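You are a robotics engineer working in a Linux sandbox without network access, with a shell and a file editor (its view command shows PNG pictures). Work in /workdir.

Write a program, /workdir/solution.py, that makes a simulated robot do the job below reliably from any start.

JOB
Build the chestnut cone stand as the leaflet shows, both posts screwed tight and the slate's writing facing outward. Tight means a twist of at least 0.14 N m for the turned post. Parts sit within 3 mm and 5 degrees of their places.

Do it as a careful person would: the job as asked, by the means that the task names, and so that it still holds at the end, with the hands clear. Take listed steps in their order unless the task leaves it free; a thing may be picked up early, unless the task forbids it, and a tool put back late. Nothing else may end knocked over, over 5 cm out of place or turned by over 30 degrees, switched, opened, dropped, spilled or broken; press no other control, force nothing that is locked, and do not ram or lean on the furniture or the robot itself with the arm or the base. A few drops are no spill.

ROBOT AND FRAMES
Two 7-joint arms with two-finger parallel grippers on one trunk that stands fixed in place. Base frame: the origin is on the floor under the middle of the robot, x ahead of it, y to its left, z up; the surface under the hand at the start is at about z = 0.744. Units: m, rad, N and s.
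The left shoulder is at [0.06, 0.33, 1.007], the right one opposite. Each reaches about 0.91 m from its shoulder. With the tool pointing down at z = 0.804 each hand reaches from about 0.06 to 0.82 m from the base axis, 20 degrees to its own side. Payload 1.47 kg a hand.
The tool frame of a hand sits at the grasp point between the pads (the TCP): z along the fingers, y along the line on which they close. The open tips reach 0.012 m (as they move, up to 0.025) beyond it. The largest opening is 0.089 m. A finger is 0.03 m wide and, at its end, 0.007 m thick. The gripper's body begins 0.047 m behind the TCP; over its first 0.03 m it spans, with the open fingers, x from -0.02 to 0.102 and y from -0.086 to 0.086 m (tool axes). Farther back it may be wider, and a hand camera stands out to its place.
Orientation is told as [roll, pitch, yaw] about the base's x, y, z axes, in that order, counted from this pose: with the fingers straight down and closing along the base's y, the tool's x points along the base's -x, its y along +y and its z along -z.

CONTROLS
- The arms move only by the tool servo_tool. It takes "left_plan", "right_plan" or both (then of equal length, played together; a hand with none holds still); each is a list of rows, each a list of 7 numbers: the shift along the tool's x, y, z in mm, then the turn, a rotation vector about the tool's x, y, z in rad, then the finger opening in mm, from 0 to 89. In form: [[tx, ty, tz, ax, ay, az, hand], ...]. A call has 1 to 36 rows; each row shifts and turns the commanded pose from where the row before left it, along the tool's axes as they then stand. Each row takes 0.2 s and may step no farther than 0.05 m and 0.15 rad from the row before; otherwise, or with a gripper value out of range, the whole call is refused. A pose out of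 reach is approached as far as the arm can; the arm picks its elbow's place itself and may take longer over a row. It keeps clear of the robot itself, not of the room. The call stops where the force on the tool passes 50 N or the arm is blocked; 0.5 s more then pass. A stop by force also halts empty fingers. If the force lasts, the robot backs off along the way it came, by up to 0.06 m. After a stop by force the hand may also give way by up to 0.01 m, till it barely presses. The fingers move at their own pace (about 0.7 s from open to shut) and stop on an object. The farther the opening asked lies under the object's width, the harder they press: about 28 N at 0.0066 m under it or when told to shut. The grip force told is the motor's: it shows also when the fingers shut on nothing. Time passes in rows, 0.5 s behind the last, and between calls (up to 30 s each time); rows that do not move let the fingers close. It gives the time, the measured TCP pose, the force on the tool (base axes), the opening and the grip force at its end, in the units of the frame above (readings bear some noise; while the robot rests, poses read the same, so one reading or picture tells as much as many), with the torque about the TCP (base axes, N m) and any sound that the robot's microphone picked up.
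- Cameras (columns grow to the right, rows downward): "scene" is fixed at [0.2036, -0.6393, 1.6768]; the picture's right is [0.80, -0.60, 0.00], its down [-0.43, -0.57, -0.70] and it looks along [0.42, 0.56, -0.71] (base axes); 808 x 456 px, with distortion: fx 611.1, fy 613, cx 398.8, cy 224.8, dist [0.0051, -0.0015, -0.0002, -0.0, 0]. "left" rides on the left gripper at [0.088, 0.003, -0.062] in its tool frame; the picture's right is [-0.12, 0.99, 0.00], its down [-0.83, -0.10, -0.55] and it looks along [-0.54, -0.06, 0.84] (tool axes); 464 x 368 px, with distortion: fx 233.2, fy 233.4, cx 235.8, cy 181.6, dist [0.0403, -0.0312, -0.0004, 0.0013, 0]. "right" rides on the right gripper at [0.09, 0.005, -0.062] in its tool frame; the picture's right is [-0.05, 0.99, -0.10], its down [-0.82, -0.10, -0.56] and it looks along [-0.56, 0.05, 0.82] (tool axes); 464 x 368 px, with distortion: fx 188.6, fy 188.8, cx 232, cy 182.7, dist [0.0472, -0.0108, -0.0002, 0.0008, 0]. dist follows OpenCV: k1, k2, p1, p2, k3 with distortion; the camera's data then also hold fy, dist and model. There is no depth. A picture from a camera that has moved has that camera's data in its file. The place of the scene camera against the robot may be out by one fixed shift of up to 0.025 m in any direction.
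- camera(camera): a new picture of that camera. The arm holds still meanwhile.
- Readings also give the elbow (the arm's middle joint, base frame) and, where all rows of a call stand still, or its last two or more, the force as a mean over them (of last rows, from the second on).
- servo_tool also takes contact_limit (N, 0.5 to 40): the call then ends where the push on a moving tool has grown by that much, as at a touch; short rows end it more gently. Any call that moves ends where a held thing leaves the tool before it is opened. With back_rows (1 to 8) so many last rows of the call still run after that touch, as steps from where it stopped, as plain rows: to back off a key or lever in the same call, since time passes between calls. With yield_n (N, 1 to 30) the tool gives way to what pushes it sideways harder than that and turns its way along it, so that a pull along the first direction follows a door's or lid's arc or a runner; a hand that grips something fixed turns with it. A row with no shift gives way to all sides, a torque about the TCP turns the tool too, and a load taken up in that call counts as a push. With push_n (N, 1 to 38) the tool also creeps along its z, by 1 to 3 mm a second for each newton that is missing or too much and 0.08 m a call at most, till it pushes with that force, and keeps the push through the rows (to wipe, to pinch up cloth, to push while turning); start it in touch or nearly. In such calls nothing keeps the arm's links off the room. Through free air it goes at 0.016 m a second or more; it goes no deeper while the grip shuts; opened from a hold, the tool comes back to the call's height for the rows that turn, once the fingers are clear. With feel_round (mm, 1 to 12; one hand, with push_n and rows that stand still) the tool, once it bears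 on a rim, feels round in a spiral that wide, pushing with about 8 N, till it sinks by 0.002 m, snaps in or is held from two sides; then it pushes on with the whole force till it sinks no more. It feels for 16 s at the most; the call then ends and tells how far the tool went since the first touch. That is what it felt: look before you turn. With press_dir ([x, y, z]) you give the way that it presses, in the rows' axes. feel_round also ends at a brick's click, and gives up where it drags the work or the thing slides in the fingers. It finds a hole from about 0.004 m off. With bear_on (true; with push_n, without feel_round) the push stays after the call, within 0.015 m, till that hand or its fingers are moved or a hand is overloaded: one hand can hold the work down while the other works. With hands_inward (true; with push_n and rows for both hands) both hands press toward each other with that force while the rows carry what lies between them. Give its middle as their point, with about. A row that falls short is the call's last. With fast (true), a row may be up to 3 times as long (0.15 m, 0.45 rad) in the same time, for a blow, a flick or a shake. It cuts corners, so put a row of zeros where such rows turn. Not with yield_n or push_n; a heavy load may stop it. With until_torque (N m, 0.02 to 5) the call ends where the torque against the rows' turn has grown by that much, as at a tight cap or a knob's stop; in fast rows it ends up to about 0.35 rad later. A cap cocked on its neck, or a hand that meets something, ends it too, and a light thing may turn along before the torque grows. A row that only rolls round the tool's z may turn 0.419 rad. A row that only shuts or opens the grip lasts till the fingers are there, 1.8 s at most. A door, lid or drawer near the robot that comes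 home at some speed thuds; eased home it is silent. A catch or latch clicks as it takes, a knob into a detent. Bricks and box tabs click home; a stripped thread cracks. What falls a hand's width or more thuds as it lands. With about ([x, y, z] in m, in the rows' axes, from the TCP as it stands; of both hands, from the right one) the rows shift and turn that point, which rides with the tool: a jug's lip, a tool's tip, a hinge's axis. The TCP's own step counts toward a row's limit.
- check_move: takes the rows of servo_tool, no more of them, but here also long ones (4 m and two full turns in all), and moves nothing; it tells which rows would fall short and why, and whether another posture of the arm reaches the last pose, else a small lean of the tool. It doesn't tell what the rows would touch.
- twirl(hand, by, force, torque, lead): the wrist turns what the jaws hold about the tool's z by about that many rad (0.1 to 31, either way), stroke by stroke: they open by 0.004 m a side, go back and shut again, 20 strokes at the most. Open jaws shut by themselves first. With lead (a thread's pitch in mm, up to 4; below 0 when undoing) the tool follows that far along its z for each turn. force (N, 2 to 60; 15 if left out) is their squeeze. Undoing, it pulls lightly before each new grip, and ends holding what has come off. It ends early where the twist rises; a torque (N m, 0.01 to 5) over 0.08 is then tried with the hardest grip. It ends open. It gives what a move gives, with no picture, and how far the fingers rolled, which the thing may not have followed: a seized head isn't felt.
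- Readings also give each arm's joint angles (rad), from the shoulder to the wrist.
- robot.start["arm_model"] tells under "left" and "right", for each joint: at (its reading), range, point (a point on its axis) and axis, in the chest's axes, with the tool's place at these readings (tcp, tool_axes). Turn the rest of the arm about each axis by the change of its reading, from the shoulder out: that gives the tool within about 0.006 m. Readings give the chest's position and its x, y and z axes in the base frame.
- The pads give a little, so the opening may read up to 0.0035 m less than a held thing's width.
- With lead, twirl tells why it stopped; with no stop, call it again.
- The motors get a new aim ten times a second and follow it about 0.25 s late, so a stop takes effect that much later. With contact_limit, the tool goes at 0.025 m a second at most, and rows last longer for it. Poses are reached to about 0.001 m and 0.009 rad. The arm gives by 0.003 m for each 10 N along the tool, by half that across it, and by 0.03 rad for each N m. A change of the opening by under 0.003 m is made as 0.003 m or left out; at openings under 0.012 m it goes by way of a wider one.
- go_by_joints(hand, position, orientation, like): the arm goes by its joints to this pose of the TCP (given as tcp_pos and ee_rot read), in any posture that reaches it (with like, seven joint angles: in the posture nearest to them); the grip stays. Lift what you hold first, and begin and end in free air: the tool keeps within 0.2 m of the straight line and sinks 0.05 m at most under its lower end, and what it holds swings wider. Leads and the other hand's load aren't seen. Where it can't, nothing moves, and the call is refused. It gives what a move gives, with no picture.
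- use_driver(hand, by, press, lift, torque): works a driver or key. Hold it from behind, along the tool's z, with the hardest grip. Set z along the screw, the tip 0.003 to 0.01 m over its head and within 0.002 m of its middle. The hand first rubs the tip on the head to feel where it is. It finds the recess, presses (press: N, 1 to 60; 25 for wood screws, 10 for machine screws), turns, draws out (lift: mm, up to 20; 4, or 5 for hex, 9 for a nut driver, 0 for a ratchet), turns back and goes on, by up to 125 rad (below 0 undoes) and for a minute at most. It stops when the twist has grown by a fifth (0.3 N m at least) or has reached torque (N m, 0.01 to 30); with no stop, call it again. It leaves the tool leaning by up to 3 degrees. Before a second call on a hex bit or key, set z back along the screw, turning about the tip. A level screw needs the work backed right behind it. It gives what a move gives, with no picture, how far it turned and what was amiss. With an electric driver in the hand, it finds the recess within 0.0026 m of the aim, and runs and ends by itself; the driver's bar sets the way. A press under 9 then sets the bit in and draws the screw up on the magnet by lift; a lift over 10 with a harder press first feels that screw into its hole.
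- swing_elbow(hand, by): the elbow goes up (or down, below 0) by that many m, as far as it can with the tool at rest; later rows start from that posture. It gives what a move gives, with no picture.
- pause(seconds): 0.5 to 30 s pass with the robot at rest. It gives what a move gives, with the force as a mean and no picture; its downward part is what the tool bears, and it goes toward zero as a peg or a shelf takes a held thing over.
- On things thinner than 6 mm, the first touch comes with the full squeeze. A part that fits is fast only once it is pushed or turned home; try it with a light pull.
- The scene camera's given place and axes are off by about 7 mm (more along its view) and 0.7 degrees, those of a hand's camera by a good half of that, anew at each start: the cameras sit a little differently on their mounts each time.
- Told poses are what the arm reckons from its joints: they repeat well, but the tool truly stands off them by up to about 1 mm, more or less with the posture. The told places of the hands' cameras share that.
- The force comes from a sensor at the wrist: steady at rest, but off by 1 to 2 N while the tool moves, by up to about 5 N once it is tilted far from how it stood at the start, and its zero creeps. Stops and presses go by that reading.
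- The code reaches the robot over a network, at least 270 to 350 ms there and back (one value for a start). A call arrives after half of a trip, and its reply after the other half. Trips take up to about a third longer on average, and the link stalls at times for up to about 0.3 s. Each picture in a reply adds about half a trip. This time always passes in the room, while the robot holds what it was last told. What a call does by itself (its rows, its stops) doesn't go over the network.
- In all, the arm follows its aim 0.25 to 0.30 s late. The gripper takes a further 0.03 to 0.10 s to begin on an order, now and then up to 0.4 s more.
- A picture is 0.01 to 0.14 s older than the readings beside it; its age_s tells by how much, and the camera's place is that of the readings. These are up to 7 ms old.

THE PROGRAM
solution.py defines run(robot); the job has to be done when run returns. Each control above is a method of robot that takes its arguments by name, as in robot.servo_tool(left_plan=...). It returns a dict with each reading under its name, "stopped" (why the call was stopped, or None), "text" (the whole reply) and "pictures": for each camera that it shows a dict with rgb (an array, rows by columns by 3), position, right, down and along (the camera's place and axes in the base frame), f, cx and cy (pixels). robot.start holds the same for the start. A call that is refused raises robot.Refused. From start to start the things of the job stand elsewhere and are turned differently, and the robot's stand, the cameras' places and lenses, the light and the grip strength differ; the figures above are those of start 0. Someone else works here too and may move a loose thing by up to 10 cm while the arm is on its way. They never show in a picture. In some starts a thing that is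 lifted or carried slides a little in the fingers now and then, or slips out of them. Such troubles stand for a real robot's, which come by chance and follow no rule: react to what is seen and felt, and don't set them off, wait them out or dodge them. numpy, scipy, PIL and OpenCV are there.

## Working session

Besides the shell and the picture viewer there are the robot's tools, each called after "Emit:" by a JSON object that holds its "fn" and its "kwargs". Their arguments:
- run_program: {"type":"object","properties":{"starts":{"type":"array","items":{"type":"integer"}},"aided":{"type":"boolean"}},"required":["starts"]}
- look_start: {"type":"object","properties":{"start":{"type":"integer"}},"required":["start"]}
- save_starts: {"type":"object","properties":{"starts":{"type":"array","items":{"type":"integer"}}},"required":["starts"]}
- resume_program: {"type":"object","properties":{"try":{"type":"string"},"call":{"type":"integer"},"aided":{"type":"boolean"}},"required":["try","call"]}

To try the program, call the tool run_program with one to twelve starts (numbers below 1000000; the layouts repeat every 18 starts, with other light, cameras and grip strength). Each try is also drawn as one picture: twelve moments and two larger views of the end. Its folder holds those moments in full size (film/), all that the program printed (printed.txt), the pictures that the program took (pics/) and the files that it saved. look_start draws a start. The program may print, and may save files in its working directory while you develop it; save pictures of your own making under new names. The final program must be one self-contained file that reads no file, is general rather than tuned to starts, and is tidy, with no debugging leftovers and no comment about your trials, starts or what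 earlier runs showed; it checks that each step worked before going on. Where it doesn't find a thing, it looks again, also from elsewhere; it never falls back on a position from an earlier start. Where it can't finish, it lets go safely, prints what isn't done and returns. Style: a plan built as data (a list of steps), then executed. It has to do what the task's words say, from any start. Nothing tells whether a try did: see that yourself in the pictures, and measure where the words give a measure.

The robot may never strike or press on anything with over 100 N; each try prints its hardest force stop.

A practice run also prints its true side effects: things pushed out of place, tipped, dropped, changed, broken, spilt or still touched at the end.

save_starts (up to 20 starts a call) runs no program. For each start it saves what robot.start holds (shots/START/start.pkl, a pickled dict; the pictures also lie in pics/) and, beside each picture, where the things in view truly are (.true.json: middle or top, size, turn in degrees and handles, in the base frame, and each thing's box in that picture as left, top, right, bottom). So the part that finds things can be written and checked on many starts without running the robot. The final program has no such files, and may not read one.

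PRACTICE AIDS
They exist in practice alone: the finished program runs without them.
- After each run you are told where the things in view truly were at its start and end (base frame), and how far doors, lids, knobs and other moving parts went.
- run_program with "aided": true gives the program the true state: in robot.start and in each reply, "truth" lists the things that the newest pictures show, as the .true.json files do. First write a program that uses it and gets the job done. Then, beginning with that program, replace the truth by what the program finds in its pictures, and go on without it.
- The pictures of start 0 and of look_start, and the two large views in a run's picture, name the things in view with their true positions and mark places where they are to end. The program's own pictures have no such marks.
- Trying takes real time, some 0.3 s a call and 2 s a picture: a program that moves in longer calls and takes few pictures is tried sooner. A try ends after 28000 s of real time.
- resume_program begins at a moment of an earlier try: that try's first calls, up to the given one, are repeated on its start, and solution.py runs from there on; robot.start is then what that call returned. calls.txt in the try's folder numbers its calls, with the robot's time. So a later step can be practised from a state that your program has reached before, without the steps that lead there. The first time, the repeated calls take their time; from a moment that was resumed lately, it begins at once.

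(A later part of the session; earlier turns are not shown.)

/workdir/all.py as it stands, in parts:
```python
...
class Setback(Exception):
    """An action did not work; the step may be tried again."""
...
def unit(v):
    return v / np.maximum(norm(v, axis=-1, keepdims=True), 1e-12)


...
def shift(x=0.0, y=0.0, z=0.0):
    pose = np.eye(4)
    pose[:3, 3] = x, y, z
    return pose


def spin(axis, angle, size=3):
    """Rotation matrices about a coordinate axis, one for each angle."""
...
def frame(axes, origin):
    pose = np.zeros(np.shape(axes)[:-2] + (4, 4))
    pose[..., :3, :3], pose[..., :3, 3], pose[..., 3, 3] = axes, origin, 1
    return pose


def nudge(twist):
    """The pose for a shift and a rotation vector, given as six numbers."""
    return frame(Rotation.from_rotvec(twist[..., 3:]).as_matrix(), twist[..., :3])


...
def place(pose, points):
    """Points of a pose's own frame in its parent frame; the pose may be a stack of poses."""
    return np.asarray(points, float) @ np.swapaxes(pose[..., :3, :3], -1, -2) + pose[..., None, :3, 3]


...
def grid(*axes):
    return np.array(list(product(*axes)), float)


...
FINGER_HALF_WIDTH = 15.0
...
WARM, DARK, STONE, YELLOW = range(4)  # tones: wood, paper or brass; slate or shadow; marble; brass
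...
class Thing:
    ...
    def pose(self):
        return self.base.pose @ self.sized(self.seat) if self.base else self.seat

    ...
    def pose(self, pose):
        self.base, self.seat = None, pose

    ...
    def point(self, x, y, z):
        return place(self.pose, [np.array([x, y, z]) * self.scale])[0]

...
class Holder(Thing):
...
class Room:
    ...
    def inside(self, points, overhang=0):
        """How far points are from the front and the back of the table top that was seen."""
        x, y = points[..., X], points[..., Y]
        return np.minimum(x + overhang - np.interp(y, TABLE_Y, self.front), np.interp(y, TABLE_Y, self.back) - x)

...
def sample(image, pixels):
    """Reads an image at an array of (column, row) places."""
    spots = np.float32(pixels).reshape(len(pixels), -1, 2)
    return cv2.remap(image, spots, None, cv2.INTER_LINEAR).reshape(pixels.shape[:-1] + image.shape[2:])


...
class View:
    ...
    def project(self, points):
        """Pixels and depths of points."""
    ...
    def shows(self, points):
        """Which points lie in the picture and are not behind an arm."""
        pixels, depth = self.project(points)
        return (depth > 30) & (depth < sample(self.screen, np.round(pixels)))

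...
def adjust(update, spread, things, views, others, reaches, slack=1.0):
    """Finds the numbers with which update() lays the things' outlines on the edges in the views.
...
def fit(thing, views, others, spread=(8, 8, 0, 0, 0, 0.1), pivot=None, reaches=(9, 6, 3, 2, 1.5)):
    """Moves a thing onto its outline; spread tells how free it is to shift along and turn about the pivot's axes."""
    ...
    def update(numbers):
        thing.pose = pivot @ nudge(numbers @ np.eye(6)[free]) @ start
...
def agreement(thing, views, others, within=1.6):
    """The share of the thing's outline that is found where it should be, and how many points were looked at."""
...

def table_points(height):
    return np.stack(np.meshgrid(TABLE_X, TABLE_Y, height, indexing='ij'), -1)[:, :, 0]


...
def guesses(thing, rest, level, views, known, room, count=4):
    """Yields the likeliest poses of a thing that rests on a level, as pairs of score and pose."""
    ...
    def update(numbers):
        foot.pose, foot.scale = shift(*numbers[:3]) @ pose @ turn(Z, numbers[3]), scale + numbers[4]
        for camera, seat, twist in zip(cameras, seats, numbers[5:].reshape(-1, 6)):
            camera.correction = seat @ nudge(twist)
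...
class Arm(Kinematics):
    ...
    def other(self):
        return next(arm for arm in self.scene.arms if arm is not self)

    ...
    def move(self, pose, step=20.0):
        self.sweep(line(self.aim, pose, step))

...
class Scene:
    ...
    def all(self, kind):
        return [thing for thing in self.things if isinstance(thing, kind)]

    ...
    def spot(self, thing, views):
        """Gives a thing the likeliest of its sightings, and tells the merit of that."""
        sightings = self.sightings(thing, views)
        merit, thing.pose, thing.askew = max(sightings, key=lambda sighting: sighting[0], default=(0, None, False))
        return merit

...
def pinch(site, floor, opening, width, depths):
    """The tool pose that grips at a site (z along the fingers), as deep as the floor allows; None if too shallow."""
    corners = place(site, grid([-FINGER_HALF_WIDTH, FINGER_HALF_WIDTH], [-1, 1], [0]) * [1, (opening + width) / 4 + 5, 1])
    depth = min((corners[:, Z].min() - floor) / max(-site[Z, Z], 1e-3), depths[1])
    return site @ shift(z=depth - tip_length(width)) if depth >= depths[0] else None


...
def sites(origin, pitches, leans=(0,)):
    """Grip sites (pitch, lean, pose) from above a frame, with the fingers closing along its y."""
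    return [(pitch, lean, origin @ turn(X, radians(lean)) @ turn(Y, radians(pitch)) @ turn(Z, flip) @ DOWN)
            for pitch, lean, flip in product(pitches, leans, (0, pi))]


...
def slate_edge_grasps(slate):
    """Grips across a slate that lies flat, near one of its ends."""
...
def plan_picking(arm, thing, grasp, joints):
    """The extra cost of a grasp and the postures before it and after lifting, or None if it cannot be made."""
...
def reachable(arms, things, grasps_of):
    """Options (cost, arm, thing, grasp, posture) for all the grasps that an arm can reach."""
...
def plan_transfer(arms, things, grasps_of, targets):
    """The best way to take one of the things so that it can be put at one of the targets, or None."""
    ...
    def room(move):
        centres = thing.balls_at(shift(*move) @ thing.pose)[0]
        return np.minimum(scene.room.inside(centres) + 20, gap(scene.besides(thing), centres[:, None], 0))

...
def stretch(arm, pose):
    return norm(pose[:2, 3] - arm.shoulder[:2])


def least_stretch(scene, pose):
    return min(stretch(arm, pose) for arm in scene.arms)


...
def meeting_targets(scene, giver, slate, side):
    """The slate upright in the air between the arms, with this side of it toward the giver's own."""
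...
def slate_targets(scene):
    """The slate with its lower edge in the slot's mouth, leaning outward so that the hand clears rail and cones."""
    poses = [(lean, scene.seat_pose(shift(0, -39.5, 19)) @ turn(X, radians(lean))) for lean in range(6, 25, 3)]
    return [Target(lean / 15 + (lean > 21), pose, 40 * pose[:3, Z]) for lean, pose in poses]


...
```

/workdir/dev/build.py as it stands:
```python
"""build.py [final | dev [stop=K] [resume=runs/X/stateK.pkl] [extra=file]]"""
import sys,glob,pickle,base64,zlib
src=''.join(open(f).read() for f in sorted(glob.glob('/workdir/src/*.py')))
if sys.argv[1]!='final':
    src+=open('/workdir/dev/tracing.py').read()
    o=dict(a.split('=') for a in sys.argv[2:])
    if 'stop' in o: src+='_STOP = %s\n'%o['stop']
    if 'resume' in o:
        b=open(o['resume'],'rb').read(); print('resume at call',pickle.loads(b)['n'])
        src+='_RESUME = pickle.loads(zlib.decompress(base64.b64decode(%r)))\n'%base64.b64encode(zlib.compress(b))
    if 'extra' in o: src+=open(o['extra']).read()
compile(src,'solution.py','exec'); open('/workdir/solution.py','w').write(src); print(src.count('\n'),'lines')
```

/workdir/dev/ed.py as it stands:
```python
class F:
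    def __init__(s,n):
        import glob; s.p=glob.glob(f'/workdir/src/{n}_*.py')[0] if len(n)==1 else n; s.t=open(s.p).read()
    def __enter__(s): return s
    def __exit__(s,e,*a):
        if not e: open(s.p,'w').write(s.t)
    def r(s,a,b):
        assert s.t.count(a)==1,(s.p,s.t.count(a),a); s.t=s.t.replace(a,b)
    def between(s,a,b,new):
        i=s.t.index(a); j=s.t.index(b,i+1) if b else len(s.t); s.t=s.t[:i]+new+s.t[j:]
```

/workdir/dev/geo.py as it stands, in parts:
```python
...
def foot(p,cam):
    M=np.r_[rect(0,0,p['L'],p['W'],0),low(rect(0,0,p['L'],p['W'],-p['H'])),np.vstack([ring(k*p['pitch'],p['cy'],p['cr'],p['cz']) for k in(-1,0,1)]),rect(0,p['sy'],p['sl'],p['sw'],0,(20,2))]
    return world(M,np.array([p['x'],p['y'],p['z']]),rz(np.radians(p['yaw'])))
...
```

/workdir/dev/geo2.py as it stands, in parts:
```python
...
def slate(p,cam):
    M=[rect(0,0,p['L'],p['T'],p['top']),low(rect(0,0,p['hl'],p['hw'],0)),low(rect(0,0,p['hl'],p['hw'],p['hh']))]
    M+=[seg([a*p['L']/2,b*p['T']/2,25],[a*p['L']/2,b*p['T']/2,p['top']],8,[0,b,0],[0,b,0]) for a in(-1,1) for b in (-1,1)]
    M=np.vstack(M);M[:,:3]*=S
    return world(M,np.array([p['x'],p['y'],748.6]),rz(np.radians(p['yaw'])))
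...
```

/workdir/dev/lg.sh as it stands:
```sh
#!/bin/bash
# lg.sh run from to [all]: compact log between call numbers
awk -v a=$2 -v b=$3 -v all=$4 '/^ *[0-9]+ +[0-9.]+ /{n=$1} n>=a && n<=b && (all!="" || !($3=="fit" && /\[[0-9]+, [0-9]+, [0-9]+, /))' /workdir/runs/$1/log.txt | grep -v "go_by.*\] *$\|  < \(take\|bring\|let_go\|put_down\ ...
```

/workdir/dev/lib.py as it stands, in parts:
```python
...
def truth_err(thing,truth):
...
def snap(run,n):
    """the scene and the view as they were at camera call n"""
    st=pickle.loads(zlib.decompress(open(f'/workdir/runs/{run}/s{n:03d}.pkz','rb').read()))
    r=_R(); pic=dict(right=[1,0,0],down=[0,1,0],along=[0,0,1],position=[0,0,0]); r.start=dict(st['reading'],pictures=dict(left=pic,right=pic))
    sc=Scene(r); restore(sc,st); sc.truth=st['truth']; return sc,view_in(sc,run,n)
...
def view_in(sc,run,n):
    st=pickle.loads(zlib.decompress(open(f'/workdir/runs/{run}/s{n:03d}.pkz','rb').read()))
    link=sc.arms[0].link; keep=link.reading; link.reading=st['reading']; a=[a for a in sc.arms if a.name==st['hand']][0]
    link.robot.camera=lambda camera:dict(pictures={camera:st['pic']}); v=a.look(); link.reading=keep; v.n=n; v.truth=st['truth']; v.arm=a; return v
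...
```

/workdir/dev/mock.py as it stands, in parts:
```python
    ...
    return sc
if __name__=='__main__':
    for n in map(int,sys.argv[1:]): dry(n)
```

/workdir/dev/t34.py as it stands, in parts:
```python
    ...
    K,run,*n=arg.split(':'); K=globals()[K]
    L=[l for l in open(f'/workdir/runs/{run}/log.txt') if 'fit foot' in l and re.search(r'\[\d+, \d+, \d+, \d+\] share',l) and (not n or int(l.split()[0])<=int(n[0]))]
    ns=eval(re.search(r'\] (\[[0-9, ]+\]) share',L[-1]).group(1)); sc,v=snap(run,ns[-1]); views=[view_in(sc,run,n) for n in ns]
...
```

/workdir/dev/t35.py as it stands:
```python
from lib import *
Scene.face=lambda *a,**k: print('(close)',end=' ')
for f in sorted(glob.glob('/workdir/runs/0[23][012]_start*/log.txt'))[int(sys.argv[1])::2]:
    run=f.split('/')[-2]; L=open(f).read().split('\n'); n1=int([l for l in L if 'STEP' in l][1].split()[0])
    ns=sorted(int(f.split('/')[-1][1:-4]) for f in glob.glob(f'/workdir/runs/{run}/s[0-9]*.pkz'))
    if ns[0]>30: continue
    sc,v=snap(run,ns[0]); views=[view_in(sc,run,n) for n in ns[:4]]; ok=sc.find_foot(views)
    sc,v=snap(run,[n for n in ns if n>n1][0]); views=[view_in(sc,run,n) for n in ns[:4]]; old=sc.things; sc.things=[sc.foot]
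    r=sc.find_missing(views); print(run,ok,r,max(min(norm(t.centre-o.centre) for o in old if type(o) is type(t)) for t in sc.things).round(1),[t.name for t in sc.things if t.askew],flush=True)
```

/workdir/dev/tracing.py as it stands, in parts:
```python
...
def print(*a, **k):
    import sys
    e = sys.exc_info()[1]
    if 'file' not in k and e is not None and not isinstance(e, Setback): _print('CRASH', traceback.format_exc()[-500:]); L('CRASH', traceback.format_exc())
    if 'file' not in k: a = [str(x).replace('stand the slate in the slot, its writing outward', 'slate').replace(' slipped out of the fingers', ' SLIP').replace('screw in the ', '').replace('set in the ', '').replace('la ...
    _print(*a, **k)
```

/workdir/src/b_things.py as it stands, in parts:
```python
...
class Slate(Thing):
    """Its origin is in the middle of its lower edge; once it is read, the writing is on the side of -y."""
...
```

View /tmp/m.jpg

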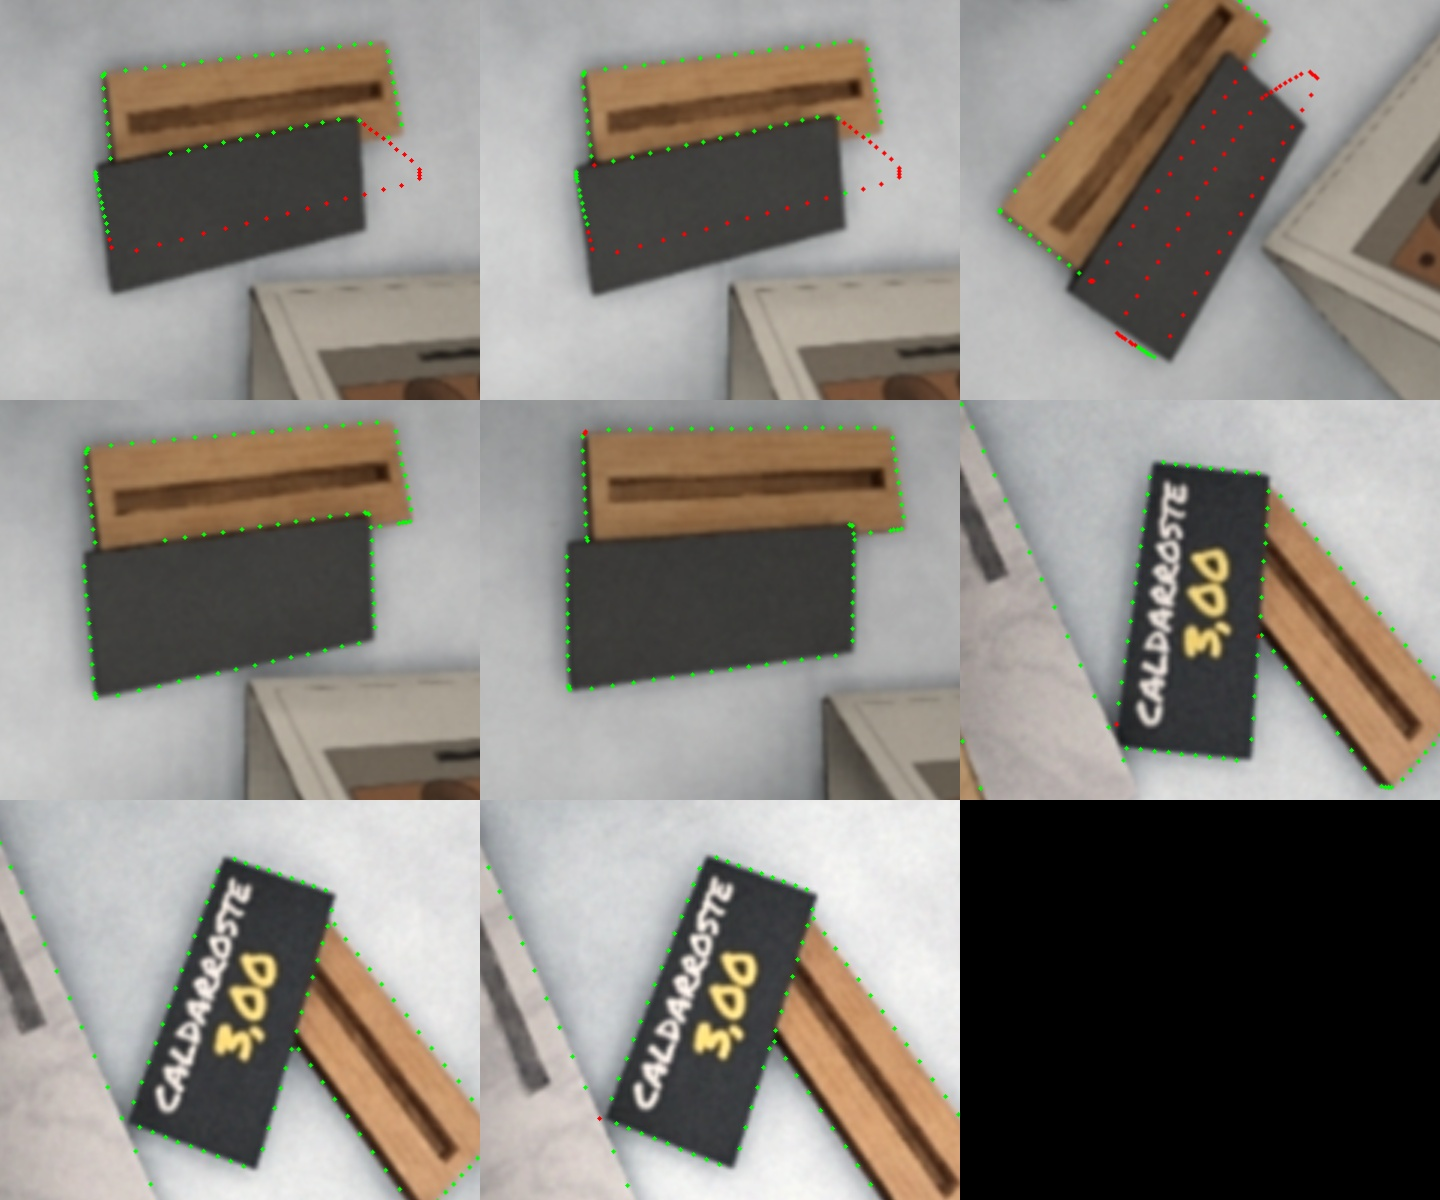

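```bash
cd /workdir/dev && sed -n '/^class Room/,$p' ../src/b_things.py; grep -n "def nudge" -A8 ../src/a_geometry.py; grep -n "def place" -A4 ../src/a_geometry.py;  grep -n "def gap" -A6 ../src/*.py; mkdir -p ../bak/v6 && cp ../src/*.py ../bak/v6/
cat > t43.py <<'E'
"""slate re-finding on distinct scenarios: t43.py part nparts"""
from lib import *
C='030_17:654 031_36:610 031_41:439 031_42:395 031_48:434 031_48:524 031_49:412 031_49:416 032_36:389 032_36:393 032_37:369 032_43:517 032_43:521 032_44:368 032_45:373 032_48:439 032_48:443 033_40:500 033_40:505 033_40:553 033_40:601 033_40:631 033_40:654 033_40:678 033_41:439 033_41:444 033_43:236 033_43:506 033_43:514 033_43:539 033_43:543 033_43:571 033_46:402 033_47:484 033_47:490'.split()
def case(c):
    r,n=c.split(':'); run=r.replace('_','_start')
    ns=[ns for l in open(f'/workdir/runs/{run}/log.txt') if (m:=re.search(r'fit slate@.*\] (\[[0-9, ]+\]) share',l)) and len(ns:=eval(m.group(1)))>=4 and ns[-1]==int(n)][0]
    sc,v=snap(run,ns[-1]); views=[view_in(sc,run,n) for n in ns]
    for t in sc.all(Slate): sc.things.remove(t)
    return sc,views,[x for v in views for x in v.truth or []]
if __name__=='__main__':
  for c in C[int(sys.argv[1])::int(sys.argv[2])] if sys.argv[1].isdigit() else sys.argv[1:]:
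    sc,views,tr=case(c); t=Slate(sc.foot.scale); t0=time.time(); m=sc.spot(t,views); e=truth_err(t,tr) if m else None
    print(c,len(views),'%.2f'%m,'A' if t.askew else '-','%.0fs'%(time.time()-t0),*(('%.2f/%d'%agreement(t,views,sc.things),'e%.1f'%norm(e[:3]),'BAD'*int(norm(e[:3])>3)) if e is not None else ['NONE']),flush=True)
E
cat > two.sh <<'E'
cd /workdir/dev; export OMP_NUM_THREADS=1; s=$1; shift; (timeout 560 python3 $s "$@" 0 2 > /tmp/a1.txt 2>&1 &  timeout 560 python3 $s "$@" 1 2 > /tmp/a2.txt 2>&1; wait); sort /tmp/a1.txt /tmp/a2.txt
E
```

```text
class Room:
    """What the arms keep off besides the parts: the table, whatever stands behind them, the robot's trunk."""

    def __init__(self):
        self.table = 744.0
        self.front = np.full(len(TABLE_Y), TABLE_X[0])  # for each y, from where to where the table top was seen
        self.back = np.full(len(TABLE_Y), 820.0)

    def inside(self, points, overhang=0):
        """How far points are from the front and the back of the table top that was seen."""
        x, y = points[..., X], points[..., Y]
        return np.minimum(x + overhang - np.interp(y, TABLE_Y, self.front), np.interp(y, TABLE_Y, self.back) - x)

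    def distance(self, points):
        x, y, height = points[..., X], points[..., Y], points[..., Z] - self.table
        behind = np.maximum(np.interp(y, TABLE_Y, self.back) + 0.25 * height - x, height - 300)
        trunk = np.maximum(np.hypot(x - 60, abs(y) - 330) - 120, height - 450)
        return np.minimum.reduce([height + 4, behind, trunk, np.hypot(x + 40, y) - 100])


def gap(obstacles, centres, radii):
    """The least distance from each set of balls to the obstacles."""
    far = np.full(centres.shape[:-2], 1e3)
    return np.min([far] + [(obstacle.distance(centres) - radii).min(-1) for obstacle in obstacles], 0)
69:def nudge(twist):
70-    """The pose for a shift and a rotation vector, given as six numbers."""
71-    return frame(Rotation.from_rotvec(twist[..., 3:]).as_matrix(), twist[..., :3])
72-
73-
74-def twist_of(pose):
75-    return np.concatenate([pose[..., :3, 3], Rotation.from_matrix(pose[..., :3, :3]).as_rotvec()], -1)
76-
77-
84:def place(pose, points):
85-    """Points of a pose's own frame in its parent frame; the pose may be a stack of poses."""
86-    return np.asarray(points, float) @ np.swapaxes(pose[..., :3, :3], -1, -2) + pose[..., None, :3, 3]
87-
88-
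../src/b_things.py:271:def gap(obstacles, centres, radii):
../src/b_things.py-272-    """The least distance from each set of balls to the obstacles."""
../src/b_things.py-273-    far = np.full(centres.shape[:-2], 1e3)
../src/b_things.py-274-    return np.min([far] + [(obstacle.distance(centres) - radii).min(-1) for obstacle in obstacles], 0)
```

```bash
cd /workdir/dev && PYTHONPATH=. python3 - <<'E'
from ed import F
with F('c') as f:
    f.r("""def table_points(height):
""","""def darkest_pose(slate, start, views):
    \"\"\"The pose round a start in which the slate covers the most dark and the least light, by a narrowing search.\"\"\"
    darks = [cv2.morphologyEx(view.tones[..., DARK], cv2.MORPH_CLOSE, np.ones((5, 5))) for view in views]
    spots, middle = slate.scale * grid(range(-60, 61, 12), [0], range(-25, 26, 10)), shift(*slate.scale * slate.middle)
    chance, poses = np.random.default_rng(0), np.array([start @ middle] * 20)
    for size in np.geomspace(1, 0.04, 12):
        poses = np.repeat(poses, 25, 0) @ nudge(chance.normal(0, size, (500, 6)) * [20, 20, 20, 0.8, 0.25, 0.25])
        points, cover = place(poses, spots), 0
        for view, dark in zip(views, darks):
            area = abs(unit(place(inv(poses), [view.eye])[:, 0])) @ [7 * 60, 130 * 60, 130 * 7]
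            cover += area * (view.shows(points) * (sample(dark, view.project(points)[0]) - 0.6)).mean(1)
        poses = poses[np.argsort(-cover)[:20]]
    return poses[0] @ inv(middle)


def table_points(height):
""")
E
cat > t44.py <<'E'
from t43 import *
for c in C[int(sys.argv[1])::int(sys.argv[2])]:
    sc,views,tr=case(c); t=Slate(sc.foot.scale); t0=time.time(); o=[]
    for st in (sc.all(Holder)[0].pose@Holder.groove, next(guesses(t,t.rests[0],sc.room.table,views,sc.things,sc.room))[1]):
        t.pose=darkest_pose(t,st,views); e0=truth_err(t,tr); r=fit(t,views,sc.things,(4,4,4,.1,.1,.05),reaches=(4,3,2,1.5)); e=truth_err(t,tr)
        o.append('e%.0f>%.1f %.2f/%d'%(norm(e0[:3]),norm(e[:3]),*r))
    print(c,len(views),'%.1fs'%(time.time()-t0),' | '.join(o),flush=True)
E
bash two.sh t44.py
```

```text
030_17:654 6 1.2s e584>584.1 0.00/0 | e5>1.3 0.84/235
031_36:610 6 1.0s e11>1.8 0.96/161 | e23>2.9 0.98/161
031_41:439 6 1.0s e2>1.6 0.93/86 | e781>783.1 0.07/151
031_42:395 6 1.0s e383>382.6 0.00/26 | e8>1.1 0.91/240
031_48:434 10 2.0s e10>0.7 0.95/78 | e726>728.1 0.18/281
031_48:524 4 0.9s e20>13.5 0.40/61 | e680>681.0 0.25/131
031_49:412 4 0.7s e336>335.8 0.00/48 | e10>14.3 0.50/145
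031_49:416 6 1.0s e354>354.0 0.00/36 | e772>776.1 0.06/126
032_36:389 4 0.7s e98>97.7 0.88/14 | e699>697.1 0.06/83
032_36:393 6 1.0s e11>1.4 0.75/140 | e699>697.1 0.06/83
032_37:369 6 1.0s e5>2.5 0.99/193 | e472>458.5 0.24/121
032_43:517 4 0.7s e17>12.5 0.93/28 | e721>727.9 0.20/59
032_43:521 6 1.0s e11>2.9 0.98/126 | e721>727.9 0.20/59
032_44:368 6 1.0s e6>0.5 0.93/123 | e705>706.4 0.44/111
032_45:373 4 0.7s e26>24.3 0.73/46 | e450>448.1 0.21/76
032_48:439 4 0.7s e16>21.2 0.61/64 | e650>653.7 0.35/117
032_48:443 6 1.0s e11>0.7 0.83/115 | e648>653.2 0.25/169
033_40:500 4 0.7s e3>0.9 0.95/59 | e527>528.2 0.16/108
033_40:505 6 1.0s e5>0.6 0.97/141 | e571>569.7 0.03/97
033_40:553 6 1.0s e4>0.8 0.97/142 | e885>891.3 0.29/57
033_40:601 6 1.0s e5>0.7 0.97/141 | e908>911.7 0.19/62
033_40:631 4 0.8s e2>1.0 0.93/109 | e465>458.3 0.29/124
033_40:654 12 2.3s e6>1.1 0.96/401 | e7>1.1 0.96/401
033_40:678 4 0.7s e26>20.6 0.47/102 | e889>892.5 0.18/53
033_41:439 4 0.7s e20>10.0 0.84/54 | e777>779.5 0.08/98
033_41:444 6 1.0s e7>0.8 0.94/143 | e799>787.4 0.38/162
033_43:236 6 1.0s e9>1.4 0.81/102 | e697>703.6 0.21/54
033_43:506 4 0.7s e30>25.8 0.88/22 | e713>721.8 0.27/54
033_43:514 6 1.0s e7>0.6 0.99/162 | e713>721.8 0.27/54
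033_43:539 4 0.8s e23>16.2 0.57/44 | e741>741.5 0.13/65
033_43:543 6 1.0s e10>2.4 0.98/162 | e741>741.5 0.13/65
033_43:571 4 0.7s e30>25.7 0.60/40 | e729>733.5 0.25/54
033_46:402 6 1.0s e307>307.0 0.00/0 | e655>653.0 0.12/49
033_47:484 4 0.8s e27>20.7 0.77/51 | e928>929.3 0.37/102
033_47:490 6 1.1s e5>1.0 0.96/186 | e941>933.1 0.41/133
```

```bash
cd /workdir/dev && grep -c darkest_pose ../src/*.py | grep -v ":0"; PYTHONPATH=. python3 - <<'E'
from ed import F
with F('c') as f:
    f.r("""    riders = [other for other in others if other.base is thing and isinstance(thing, Holder)]
    adjust(update, np.array(spread)[free], [thing] + riders, views, others, reaches)
    return agreement(thing, views, others)
""","""    riders = [other for other in others if other.base is thing and isinstance(thing, Holder)]
    before = agreement(thing, views, others)[0]
    for schedule in (reaches, reaches[-2:]):  # a wide search may be led astray by other edges
        update(np.zeros(len(free)))
        adjust(update, np.array(spread)[free], [thing] + riders, views, others, schedule)
        share, count = agreement(thing, views, others)
        if share > before - 0.05:
            break
    return share, count
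""")
    f.r("    taken = (room.inside(spots, overhang=30) < 0) |","    overhang = -25 if thing.tone == DARK else 30  # the robot's base is as dark as the slate\n    taken = (room.inside(spots, overhang) < 0) |")
with F('e') as f:
    f.r("""        for holder, aside in product(self.all(Holder) * isinstance(thing, Slate), (0, -12, 12)):
            starts.append((0.8, holder.pose @ Holder.groove @ shift(0, aside, abs(aside))))
""","")
    f.r("""        for score, thing.pose in starts if thing.seats else []:
""","""        if isinstance(thing, Slate):
            poses = [pose for _, pose in starts] + [holder.pose @ Holder.groove for holder in self.all(Holder)]
            starts = [(0.74, pose) for pose in poses + [darkest_pose(thing, pose, views) for pose in poses]]
        for score, thing.pose in starts if thing.seats else []:
""")
E
bash two.sh t43.py
```

```text
../src/c_vision.py:1
030_17:654 6 1.58 A 17s 0.84/235 e1.3 
031_36:610 6 1.70 A 13s 0.96/162 e1.6 
031_41:439 6 1.67 A 12s 0.93/86 e1.7 
031_42:395 6 1.83 - 1s 0.89/239 e1.1 
031_48:434 10 1.69 A 17s 0.95/78 e0.5 
031_48:524 4 1.50 A 8s 0.76/40 e15.7 BAD
031_49:412 4 1.22 - 9s 0.51/80 e33.9 BAD
031_49:416 6 1.63 - 13s 0.93/251 e1.6 
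032_36:389 4 1.29 A 8s 0.55/45 e3.1 BAD
032_36:393 6 1.49 A 11s 0.75/112 e2.1 
032_37:369 6 1.68 - 12s 0.99/192 e3.3 BAD
032_43:517 4 1.68 A 8s 0.94/33 e8.5 BAD
032_43:521 6 1.72 A 12s 0.98/128 e2.1 
032_44:368 6 1.67 A 12s 0.93/123 e1.0 
032_45:373 4 1.70 A 9s 0.96/45 e2.4 
032_48:439 4 1.60 A 8s 0.86/33 e10.3 BAD
032_48:443 6 1.58 A 11s 0.84/115 e1.0 
033_40:500 4 1.69 A 9s 0.95/59 e1.1 
033_40:505 6 1.71 A 13s 0.97/141 e0.7 
033_40:553 6 1.71 A 13s 0.97/142 e0.8 
033_40:601 6 1.70 A 13s 0.96/139 e0.8 
033_40:631 4 1.67 A 9s 0.93/110 e1.0 
033_40:654 12 1.70 A 29s 0.96/403 e1.2 
033_40:678 4 1.69 A 10s 0.95/114 e0.5 
033_41:439 4 1.65 A 8s 0.91/56 e5.0 BAD
033_41:444 6 1.68 A 12s 0.94/136 e0.3 
033_43:236 6 1.56 A 13s 0.82/99 e2.2 
033_43:506 4 1.27 A 8s 0.53/49 e13.3 BAD
033_43:514 6 1.73 A 12s 0.99/162 e0.4 
033_43:539 4 1.70 A 8s 0.96/54 e2.3 
033_43:543 6 1.72 A 12s 0.98/162 e1.9 
033_43:571 4 1.70 A 9s 0.96/54 e2.0 
033_46:402 6 1.68 - 13s 0.99/162 e0.9 
033_47:484 4 1.68 A 9s 0.94/78 e0.6 
033_47:490 6 1.70 A 13s 0.96/186 e0.7 
```

```bash
cd /workdir && bash dev/lg.sh 033_start40 654 746 | grep -v "^ \(cone\|post\|rail\|foot\)\|relearn\|w88" | cut -c1-130; echo ======; bash dev/lg.sh 033_start43 602 710 | grep -v "^ \(cone\|post\|rail\|foot\)\|relearn\|w88\|writing_on\|hold_slate\|make_handy" | cut -c1-130
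```

```text
 slate holder@[720.9 159.7 739.7] rpy[0. 0. -6.6] err [-0.13 -0.3 0.7 ]
 slate@[676.9 122.2 746.1] rpy[97.6 7.4 -50.5] err [-0.06 -0.8 -0.88]
 654 > hold_slate_up
 654 > writing_on
 658 fit slate@[676.9 122.4 745.8] rpy[97.9 7.6 -50.5] [658] share 0.96/54 moved [-0. 0.2 -0.4] 0.4° err [-0.08 -0.57 -1.24]
 658 < writing_on 1
 658 < hold_slate_up 
 658 > make_handy
 658 > shove
 659 l 1 -> [632.8 155.1 885.9] w0.0 g16.5 F[0.9 -0.7 0.8] 
 661 fit slate@[676.7 122.4 746.1] rpy[-98.1 -7.4 129.5] [661] share 0.89/53 moved [-0.3 -0. 0.3] 0.3° err [-0.34 -0.6 -0.93]
 662 l 19c3.0 -> [744.8 100.9 770.3] w0.0 g16.5 F[0.7 -0.8 0.8] 
 662 short of [-0.1 0.2 -0.1]
 663 l 15c8 -> [702.7 118.3 770.2] w0.0 g16.6 F[1. -0.8 2. ] 
 663 short of [-0.6 0.4 -0.2]
 664 l 6 -> [698.4 132.5 822.2] w0.0 g16.6 F[0.6 -0.8 0.9] 
 slate holder@[710. 166.9 739.7] rpy[0. 0. -8.5] err [0.01 -0.14 0.7 ]
 slate@[662.4 135.4 746.6] rpy[84.2 -8.9 116.9] err [0.43 -0.64 -0.44]
 701 < shove 
 701 < make_handy 
 701 STEP 8 stand the slate in the slot, its writing outward
 701 > hold_slate_up
 701 > writing_on
 703 fit slate@[662.2 135.5 746.5] rpy[83.8 -8.9 117. ] [703] share 0.94/46 moved [-0.2 0.2 -0. ] 0.3° err [0.18 -0.48 -0.48]
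 703 < writing_on -1
 703 < hold_slate_up 
 703 > make_handy
 703 > shove
 704 l 1 -> [617.7 168.4 885. ] w0.0 g16.4 F[0.8 -1.1 0.7] 
 707 fit slate@[662.3 135.6 746.4] rpy[-96.5 -8.9 117. ] [707] share 0.92/46 moved [0.1 0.1 -0.1] 0.4° err [0.3 -0.42 -0.57]
 708 l 19c3.0 -> [719.6 118.2 771. ] w0.0 g16.1 F[0.6 -0.8 1. ] 
 708 short of [-0.2 0.3 -0.2]
 709 l 15c8 -> [678.7 134.8 772.1] w0.0 g16.0 F[1.2 -1.7 1.9] 
 709 short of [0.5 -0.3 0.9]
 710 l 6 -> [682.4 145.3 825.2] w0.0 g16.3 F[0.5 -0.7 1. ] 
 slate holder@[700.4 172. 739.7] rpy[0. 0. 169.7] err [-0.56 -0.01 0.7 ]
 slate@[637.7 143.5 746.7] rpy[84. -8.8 115.8] err [-0.26 -0.5 -0.31]
 733 < shove 
 733 < make_handy 
 733 STEP 8 stand the slate in the slot, its writing outward
 733 > hold_slate_up
 733 > writing_on
 735 fit slate@[637.8 143.4 746.5] rpy[83.8 -8.9 115.9] [735] share 0.94/46 moved [0. -0.1 -0.2] 0.3° err [-0.23 -0.63 -0.51]
 735 < writing_on -1
 737 r 1 -> [363.6 -612.7 1140. ] w72.7 g0.2 F[0.3 -0.7 -0.2] 
 742 fit slate@[638.2 142.5 745.3] rpy[-96.2 -8.5 115.8] [742] share 0.95/54 moved [0.4 -0.9 -1.2] 0.5° err [0.19 -1.52 -1.72]
 743 r 2 -> [618.2 161.5 830.5] w72.7 g0.0 F[0.3 -0.4 -0.4] 
 744 r 14c5 -> [620.1 173.3 775.7] w72.7 g0.0 F[0.2 -0.8 -0.1] 
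 744 short of [-0.1 -0.1 -0.2]
 745 r 1 -> [620.2 173.8 776.8] w40.8 g0.3 F[-0.1 0.3 1.2] 
 745 ! SETBACK in take the fingers did not close on the slate
 745 ! SETBACK in hold_slate_up the fingers did not close on the slate
 745 > free_hands
 746 r 1 -> [620.2 173.5 776.7] w48.8 g0.1 F[-0.2 -0.9 0.8] 
======
 slate holder@[844.5 -168.1 752.9] rpy[0. 0. -80.] err [0.45 -0.05 0.89]
 slate@[890.3 -178.5 757.8] rpy[109.9 -1.2 102.5] err [0.29 0.49 -0.22]
 604 fit slate@[890.3 -178.4 757. ] rpy[109.9 -0.5 102.3] [604] share 0.96/54 moved [0. 0.1 -0.8] 0.8° err [0.34 0.57 -1.02]
 604 > shove
 605 r 1 -> [823.6 -182.1 902.2] w0.0 g22.9 F[-0.7 -0.7 -1.2] 
 607 fit slate@[890.7 -178.4 756.2] rpy[109.3 -1.8 102.6] [607] share 0.95/54 moved [0.3 0.1 -0.8] 1.4° err [0.68 0.63 -1.81]
 608 r 19c3.0 -> [851.2 -240.1 795.6] w0.0 g23.3 F[-1.3 -1.3 -1.3] 
 608 short of [0.6 -0.1 0.7]
 609 r 16c8 -> [867.8 -198.1 795.4] w0.0 g22.3 F[-0.8 -1.1 -1.2] 
 609 short of [-0.1 0.4 0.5]
 610 r 6 -> [843.6 -197.4 844.8] w0.0 g22.5 F[-0.6 -1. -1.7] 
 slate holder@[844.5 -168.1 752.9] rpy[0. 0. -80.] err [0.45 -0.05 0.89]
 slate@[894.3 -176.5 756.8] rpy[109.3 -0.3 99.9] err [0.35 0.49 -0.2 ]
 629 < shove 
 629 STEP 8 stand the slate in the slot, its writing outward
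 631 fit slate@[894.3 -176.3 755.8] rpy[109.3 0.3 99.8] [631] share 0.96/54 moved [-0. 0.2 -1. ] 0.6° err [0.31 0.67 -1.23]
 631 > shove
 632 r 1 -> [827.6 -180. 901.4] w0.0 g23.1 F[-0.8 -0.5 -1. ] 
 636 fit slate@[894.8 -176.1 756. ] rpy[109.8 0.4 99.7] [636] share 0.90/38 moved [0.5 0.2 0.2] 0.4° err [0.79 0.86 -1.01]
 637 r 19c3.0 -> [879.6 -173.6 790.7] w0.0 g22.7 F[-0.8 -1.3 -2.1] 
 637 short of [0.3 0.1 1.4]
 638 r 36{'push_n': 5.0, 'press_dir': [-0.1800568059919554, -0.4999999999999999, 0.847100670886274]} -> [882. -214.7 786.9] w0.0 g
 639 r 6 -> [852.2 -229.4 824.5] w0.0 g22.2 F[-0.8 -1.4 -2.6] 
 slate holder@[836.4 -207.9 752.9] rpy[0. 0. -84.1] err [0.4 0.13 0.89]
 slate@[889. -222.3 755. ] rpy[70.8 0.1 -83.8] err [0.99 0.66 -0.96]
 658 < shove 
 658 STEP 8 stand the slate in the slot, its writing outward
 660 fit slate@[888.6 -222.6 755.1] rpy[71. -0.2 -83.9] [660] share 0.96/54 moved [-0.4 -0.3 0.1] 0.3° err [0.6 0.37 -0.86]
 660 > shove
 661 r 1 -> [821.4 -225.6 899.9] w0.0 g22.6 F[-0.7 -0.5 -1.4] 
 663 fit slate@[888.9 -222.4 755.1] rpy[71.9 -0.9 -84.2] [663] share 0.96/52 moved [0.3 0.2 -0. ] 1.1° err [0.93 0.61 -0.88]
 664 r 19c3.0 -> [832.3 -184.8 792.9] w0.0 g22.7 F[-0.5 -1.2 -1.9] 
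 664 short of [0.4 -0.4 0.3]
 665 r 16c8 -> [863.9 -216.6 792.7] w0.0 g23.0 F[-1. -1.3 -2.1] 
 665 short of [0.2 -0.3 0.1]
 666 r 6 -> [841.3 -226.7 842.8] w0.0 g22.8 F[-0.3 -0.8 -1.9] 
 slate holder@[836.4 -207.9 752.9] rpy[0. 0. -84.1] err [0.4 0.13 0.89]
 slate@[893. -223.7 748.4] rpy[90. 0. 96.1] err [0.01 0.26 0.42]
 681 < shove 
 681 STEP 8 stand the slate in the slot, its writing outward
 683 fit slate@[893.5 -223.8 748.4] rpy[90. 0. 96.] [683] share 0.95/41 moved [0.4 -0.1 0. ] 0.0° err [0.45 0.18 0.42]
 683 > shove
 684 r 1 -> [826.4 -227.3 892.3] w0.0 g22.4 F[-1. -0.5 -0.7] 
 686 fit slate@[893.5 -224.3 748.4] rpy[90. 0. 96.] [686] share 0.86/33 moved [0. -0.5 0. ] 0.0° err [0.49 -0.27 0.42]
 687 r 19c3.0 -> [871. -240. 782.2] w0.0 g23.2 F[-0.6 -1.7 -2.3] 
 687 short of [0.9 -1. -0.4]
 688 r 36{'push_n': 5.0, 'press_dir': [0.3522442655536471, 0.5, 0.7911535738303732]} -> [889.9 -197.8 777.9] w0.0 g22.4 F[-1.6 -1.
 689 r 6 -> [855.6 -209.7 812.7] w0.0 g23.2 F[-0.8 -1.6 -2.8] 
 slate holder@[836.4 -207.9 752.9] rpy[0. 0. -84.1] err [0.4 0.13 0.89]
 slate@[908.9 -183.8 748.4] rpy[90. 0. 94.8] err [-0.06 0.19 0.42]
 704 < shove 
 704 STEP 8 stand the slate in the slot, its writing outward
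 706 fit slate@[909.3 -184. 748.4] rpy[90. -0. 95.] [706] share 0.88/54 moved [0.3 -0.2 0. ] 0.2° err [0.29 0.01 0.42]
 706 > shove
 706 ! SETBACK in shove no slate can be gripped
 706 > free_hands
 708 END cpu 157
```

```bash
cd /workdir/dev && PYTHONPATH=. python3 - <<'E'
from ed import F
with F('f') as f:
    f.r('''    """Grips across a slate that lies flat, near one of its ends."""
    rows, width = [], 60 * slate.scale
    axes = slate.pose[:3, :3] @ spin(X, -np.sign(slate.pose[Z, Y]) * pi / 2)
    for x in (-42, 42):
        middle = slate.point(x, 0, 30)
        for pitch, _, site in sites(frame(axes, middle), range(-24, 25, 8)):
            rows.append((abs(pitch) / 10, pinch(site, middle[Z] - 2.5, width, width, (-5, 3)), width + 16, width))
''','''    """Grips across a slate that lies on a face, near one of its ends."""
    rows, width = [], 60 * slate.scale
    axes = slate.pose[:3, :3] @ spin(X, -np.sign(slate.pose[Z, Y]) * pi / 2)
    floor = place(slate.pose, slate.scale * grid([-65, 65], [-3.5, 3.5], [0, 60]))[:, Z].min() + 1
    for x in (-42, 42):
        for pitch, _, site in sites(frame(axes, slate.point(x, 0, 30)), range(-32, 33, 8)):
            least = -1 - FINGER_HALF_WIDTH * np.tan(radians(abs(pitch)))
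            rows.append((abs(pitch) / 10, pinch(site, floor, width, width, (least, 3)), width + 16, width))
''')
    f.r("""    if arm.squeeze < 4 or arm.width < 2 or not -12 < arm.width - width < 5:
""","""    if arm.squeeze < 4 or arm.width < 2 or not -12 < arm.width - width < 5:
        arm.scene.misses.append(thing.centre)
""")
    f.r("""        raise Setback(f'the fingers met something on""","""        scene.misses.append(thing.centre)
        raise Setback(f'the fingers met something on""")
    f.r("""    for thing in things:
        for grasp, arm in product(grasps_of(thing), arms):
""","""    for thing in filterfalse(arms[0].scene.is_elusive, things):
        for grasp, arm in product(grasps_of(thing), arms):
""")
    f.r("""            options.append((20 * tried + move[X] / 15 - np.sqrt(50 * np.maximum(room(move), 0)).mean(), heading, move))
""","""            strain = move[X] / 15 + max(least_stretch(scene, shift(*move) @ heading) - 740, 0) / 2
            options.append((20 * tried + strain - np.sqrt(50 * np.maximum(room(move), 0)).mean(), heading, move))
""")
with F('e') as f:
    f.r("""        self.looked_over = False
""","""        self.misses = []  # where the fingers have failed to get hold of a thing
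        self.looked_over = False
""")
    f.r("""    def free_seats(self, kind):
""","""    def is_elusive(self, thing):
        return thing.askew and sum(norm(miss - thing.centre) < 10 for miss in self.misses) > 1

    def free_seats(self, kind):
""")
with F('g') as f:
    f.r("ATTEMPTS = 9","ATTEMPTS = 14")
with F('a') as f:
    f.r("from itertools import islice, product","from itertools import filterfalse, islice, product")
E
cat > t45.py <<'E'
from t43 import *
for c in '031_36:610 032_43:521 033_40:654 033_43:514 033_47:490 030_17:654'.split()[int(sys.argv[1])::2]:
    sc,views,tr=case(c); t=Slate(sc.foot.scale); m=sc.spot(t,views); sc.things.append(t); o=[]
    gs=slate_edge_grasps(t); r=reachable(sc.arms,[t],slate_edge_grasps); ok=[x for x in r if plan_picking(*x[1:])]
    for giver in sc.arms:
        p=plan_transfer([giver],[t],slate_edge_grasps,meeting_targets(sc,giver,t,np.sign(t.pose[Z,Y]))); o.append(p and round(p.grasp.cost,1))
    wrist = slate_targets(sc)[-1].pose @ shift(z=310)
    print(c,t.centre,len(gs),len(r),len(ok),o,[round(stretch(a,wrist)) for a in sc.arms])
E
bash two.sh t45.py
```

```text
030_17:654 [499.76 -29.23 764.33] 6 12 12 [0.0, 0.0] [473, 504]
031_36:610 [ 781.43 -314.27  757.57] 36 36 36 [None, 0.0] [444, 573]
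032_43:521 [ 874.95 -172.78  762.31] 36 0 0 [None, None] [592, 547]
033_40:654 [676.94 122.2  746.12] 36 24 14 [0.0, None] [544, 750]
033_43:514 [ 889.24 -178.66  758.02] 36 0 0 [None, None] [591, 546]
033_47:490 [726.95 426.45 746.43] 36 22 20 [0.0, None] [577, 576]
```

```bash
cd /workdir && python3 dev/build.py dev && cd dev && OMP_NUM_THREADS=1 timeout 500 python3 t35.py 0 | tail -12 | cut -c1-150
```

```text
2416 lines
020_start6 True True 0.0 []
020_start8 True True 0.0 []
022_start14 True True 0.0 []
(close) (close) 022_start16 True True 0.2 []
022_start2 True True 0.0 []
022_start9 True True 0.0 []
031_start36 True True 0.0 []
031_start39 True True 0.0 []
031_start42 True True 0.0 []
031_start44 True True 0.0 []
031_start48 True True 0.0 []
032_start36 True True 0.0 []Traceback (most recent call last):
  File "/workdir/dev/t35.py", line 8, in <module>
    sc,v=snap(run,[n for n in ns if n>n1][0]); views=[view_in(sc,run,n) for n in ns[:4]]; old=sc.things; sc.things=[sc.foot]
                  ~~~~~~~~~~~~~~~~~~~~~~~^^^
IndexError: list index out of range
```

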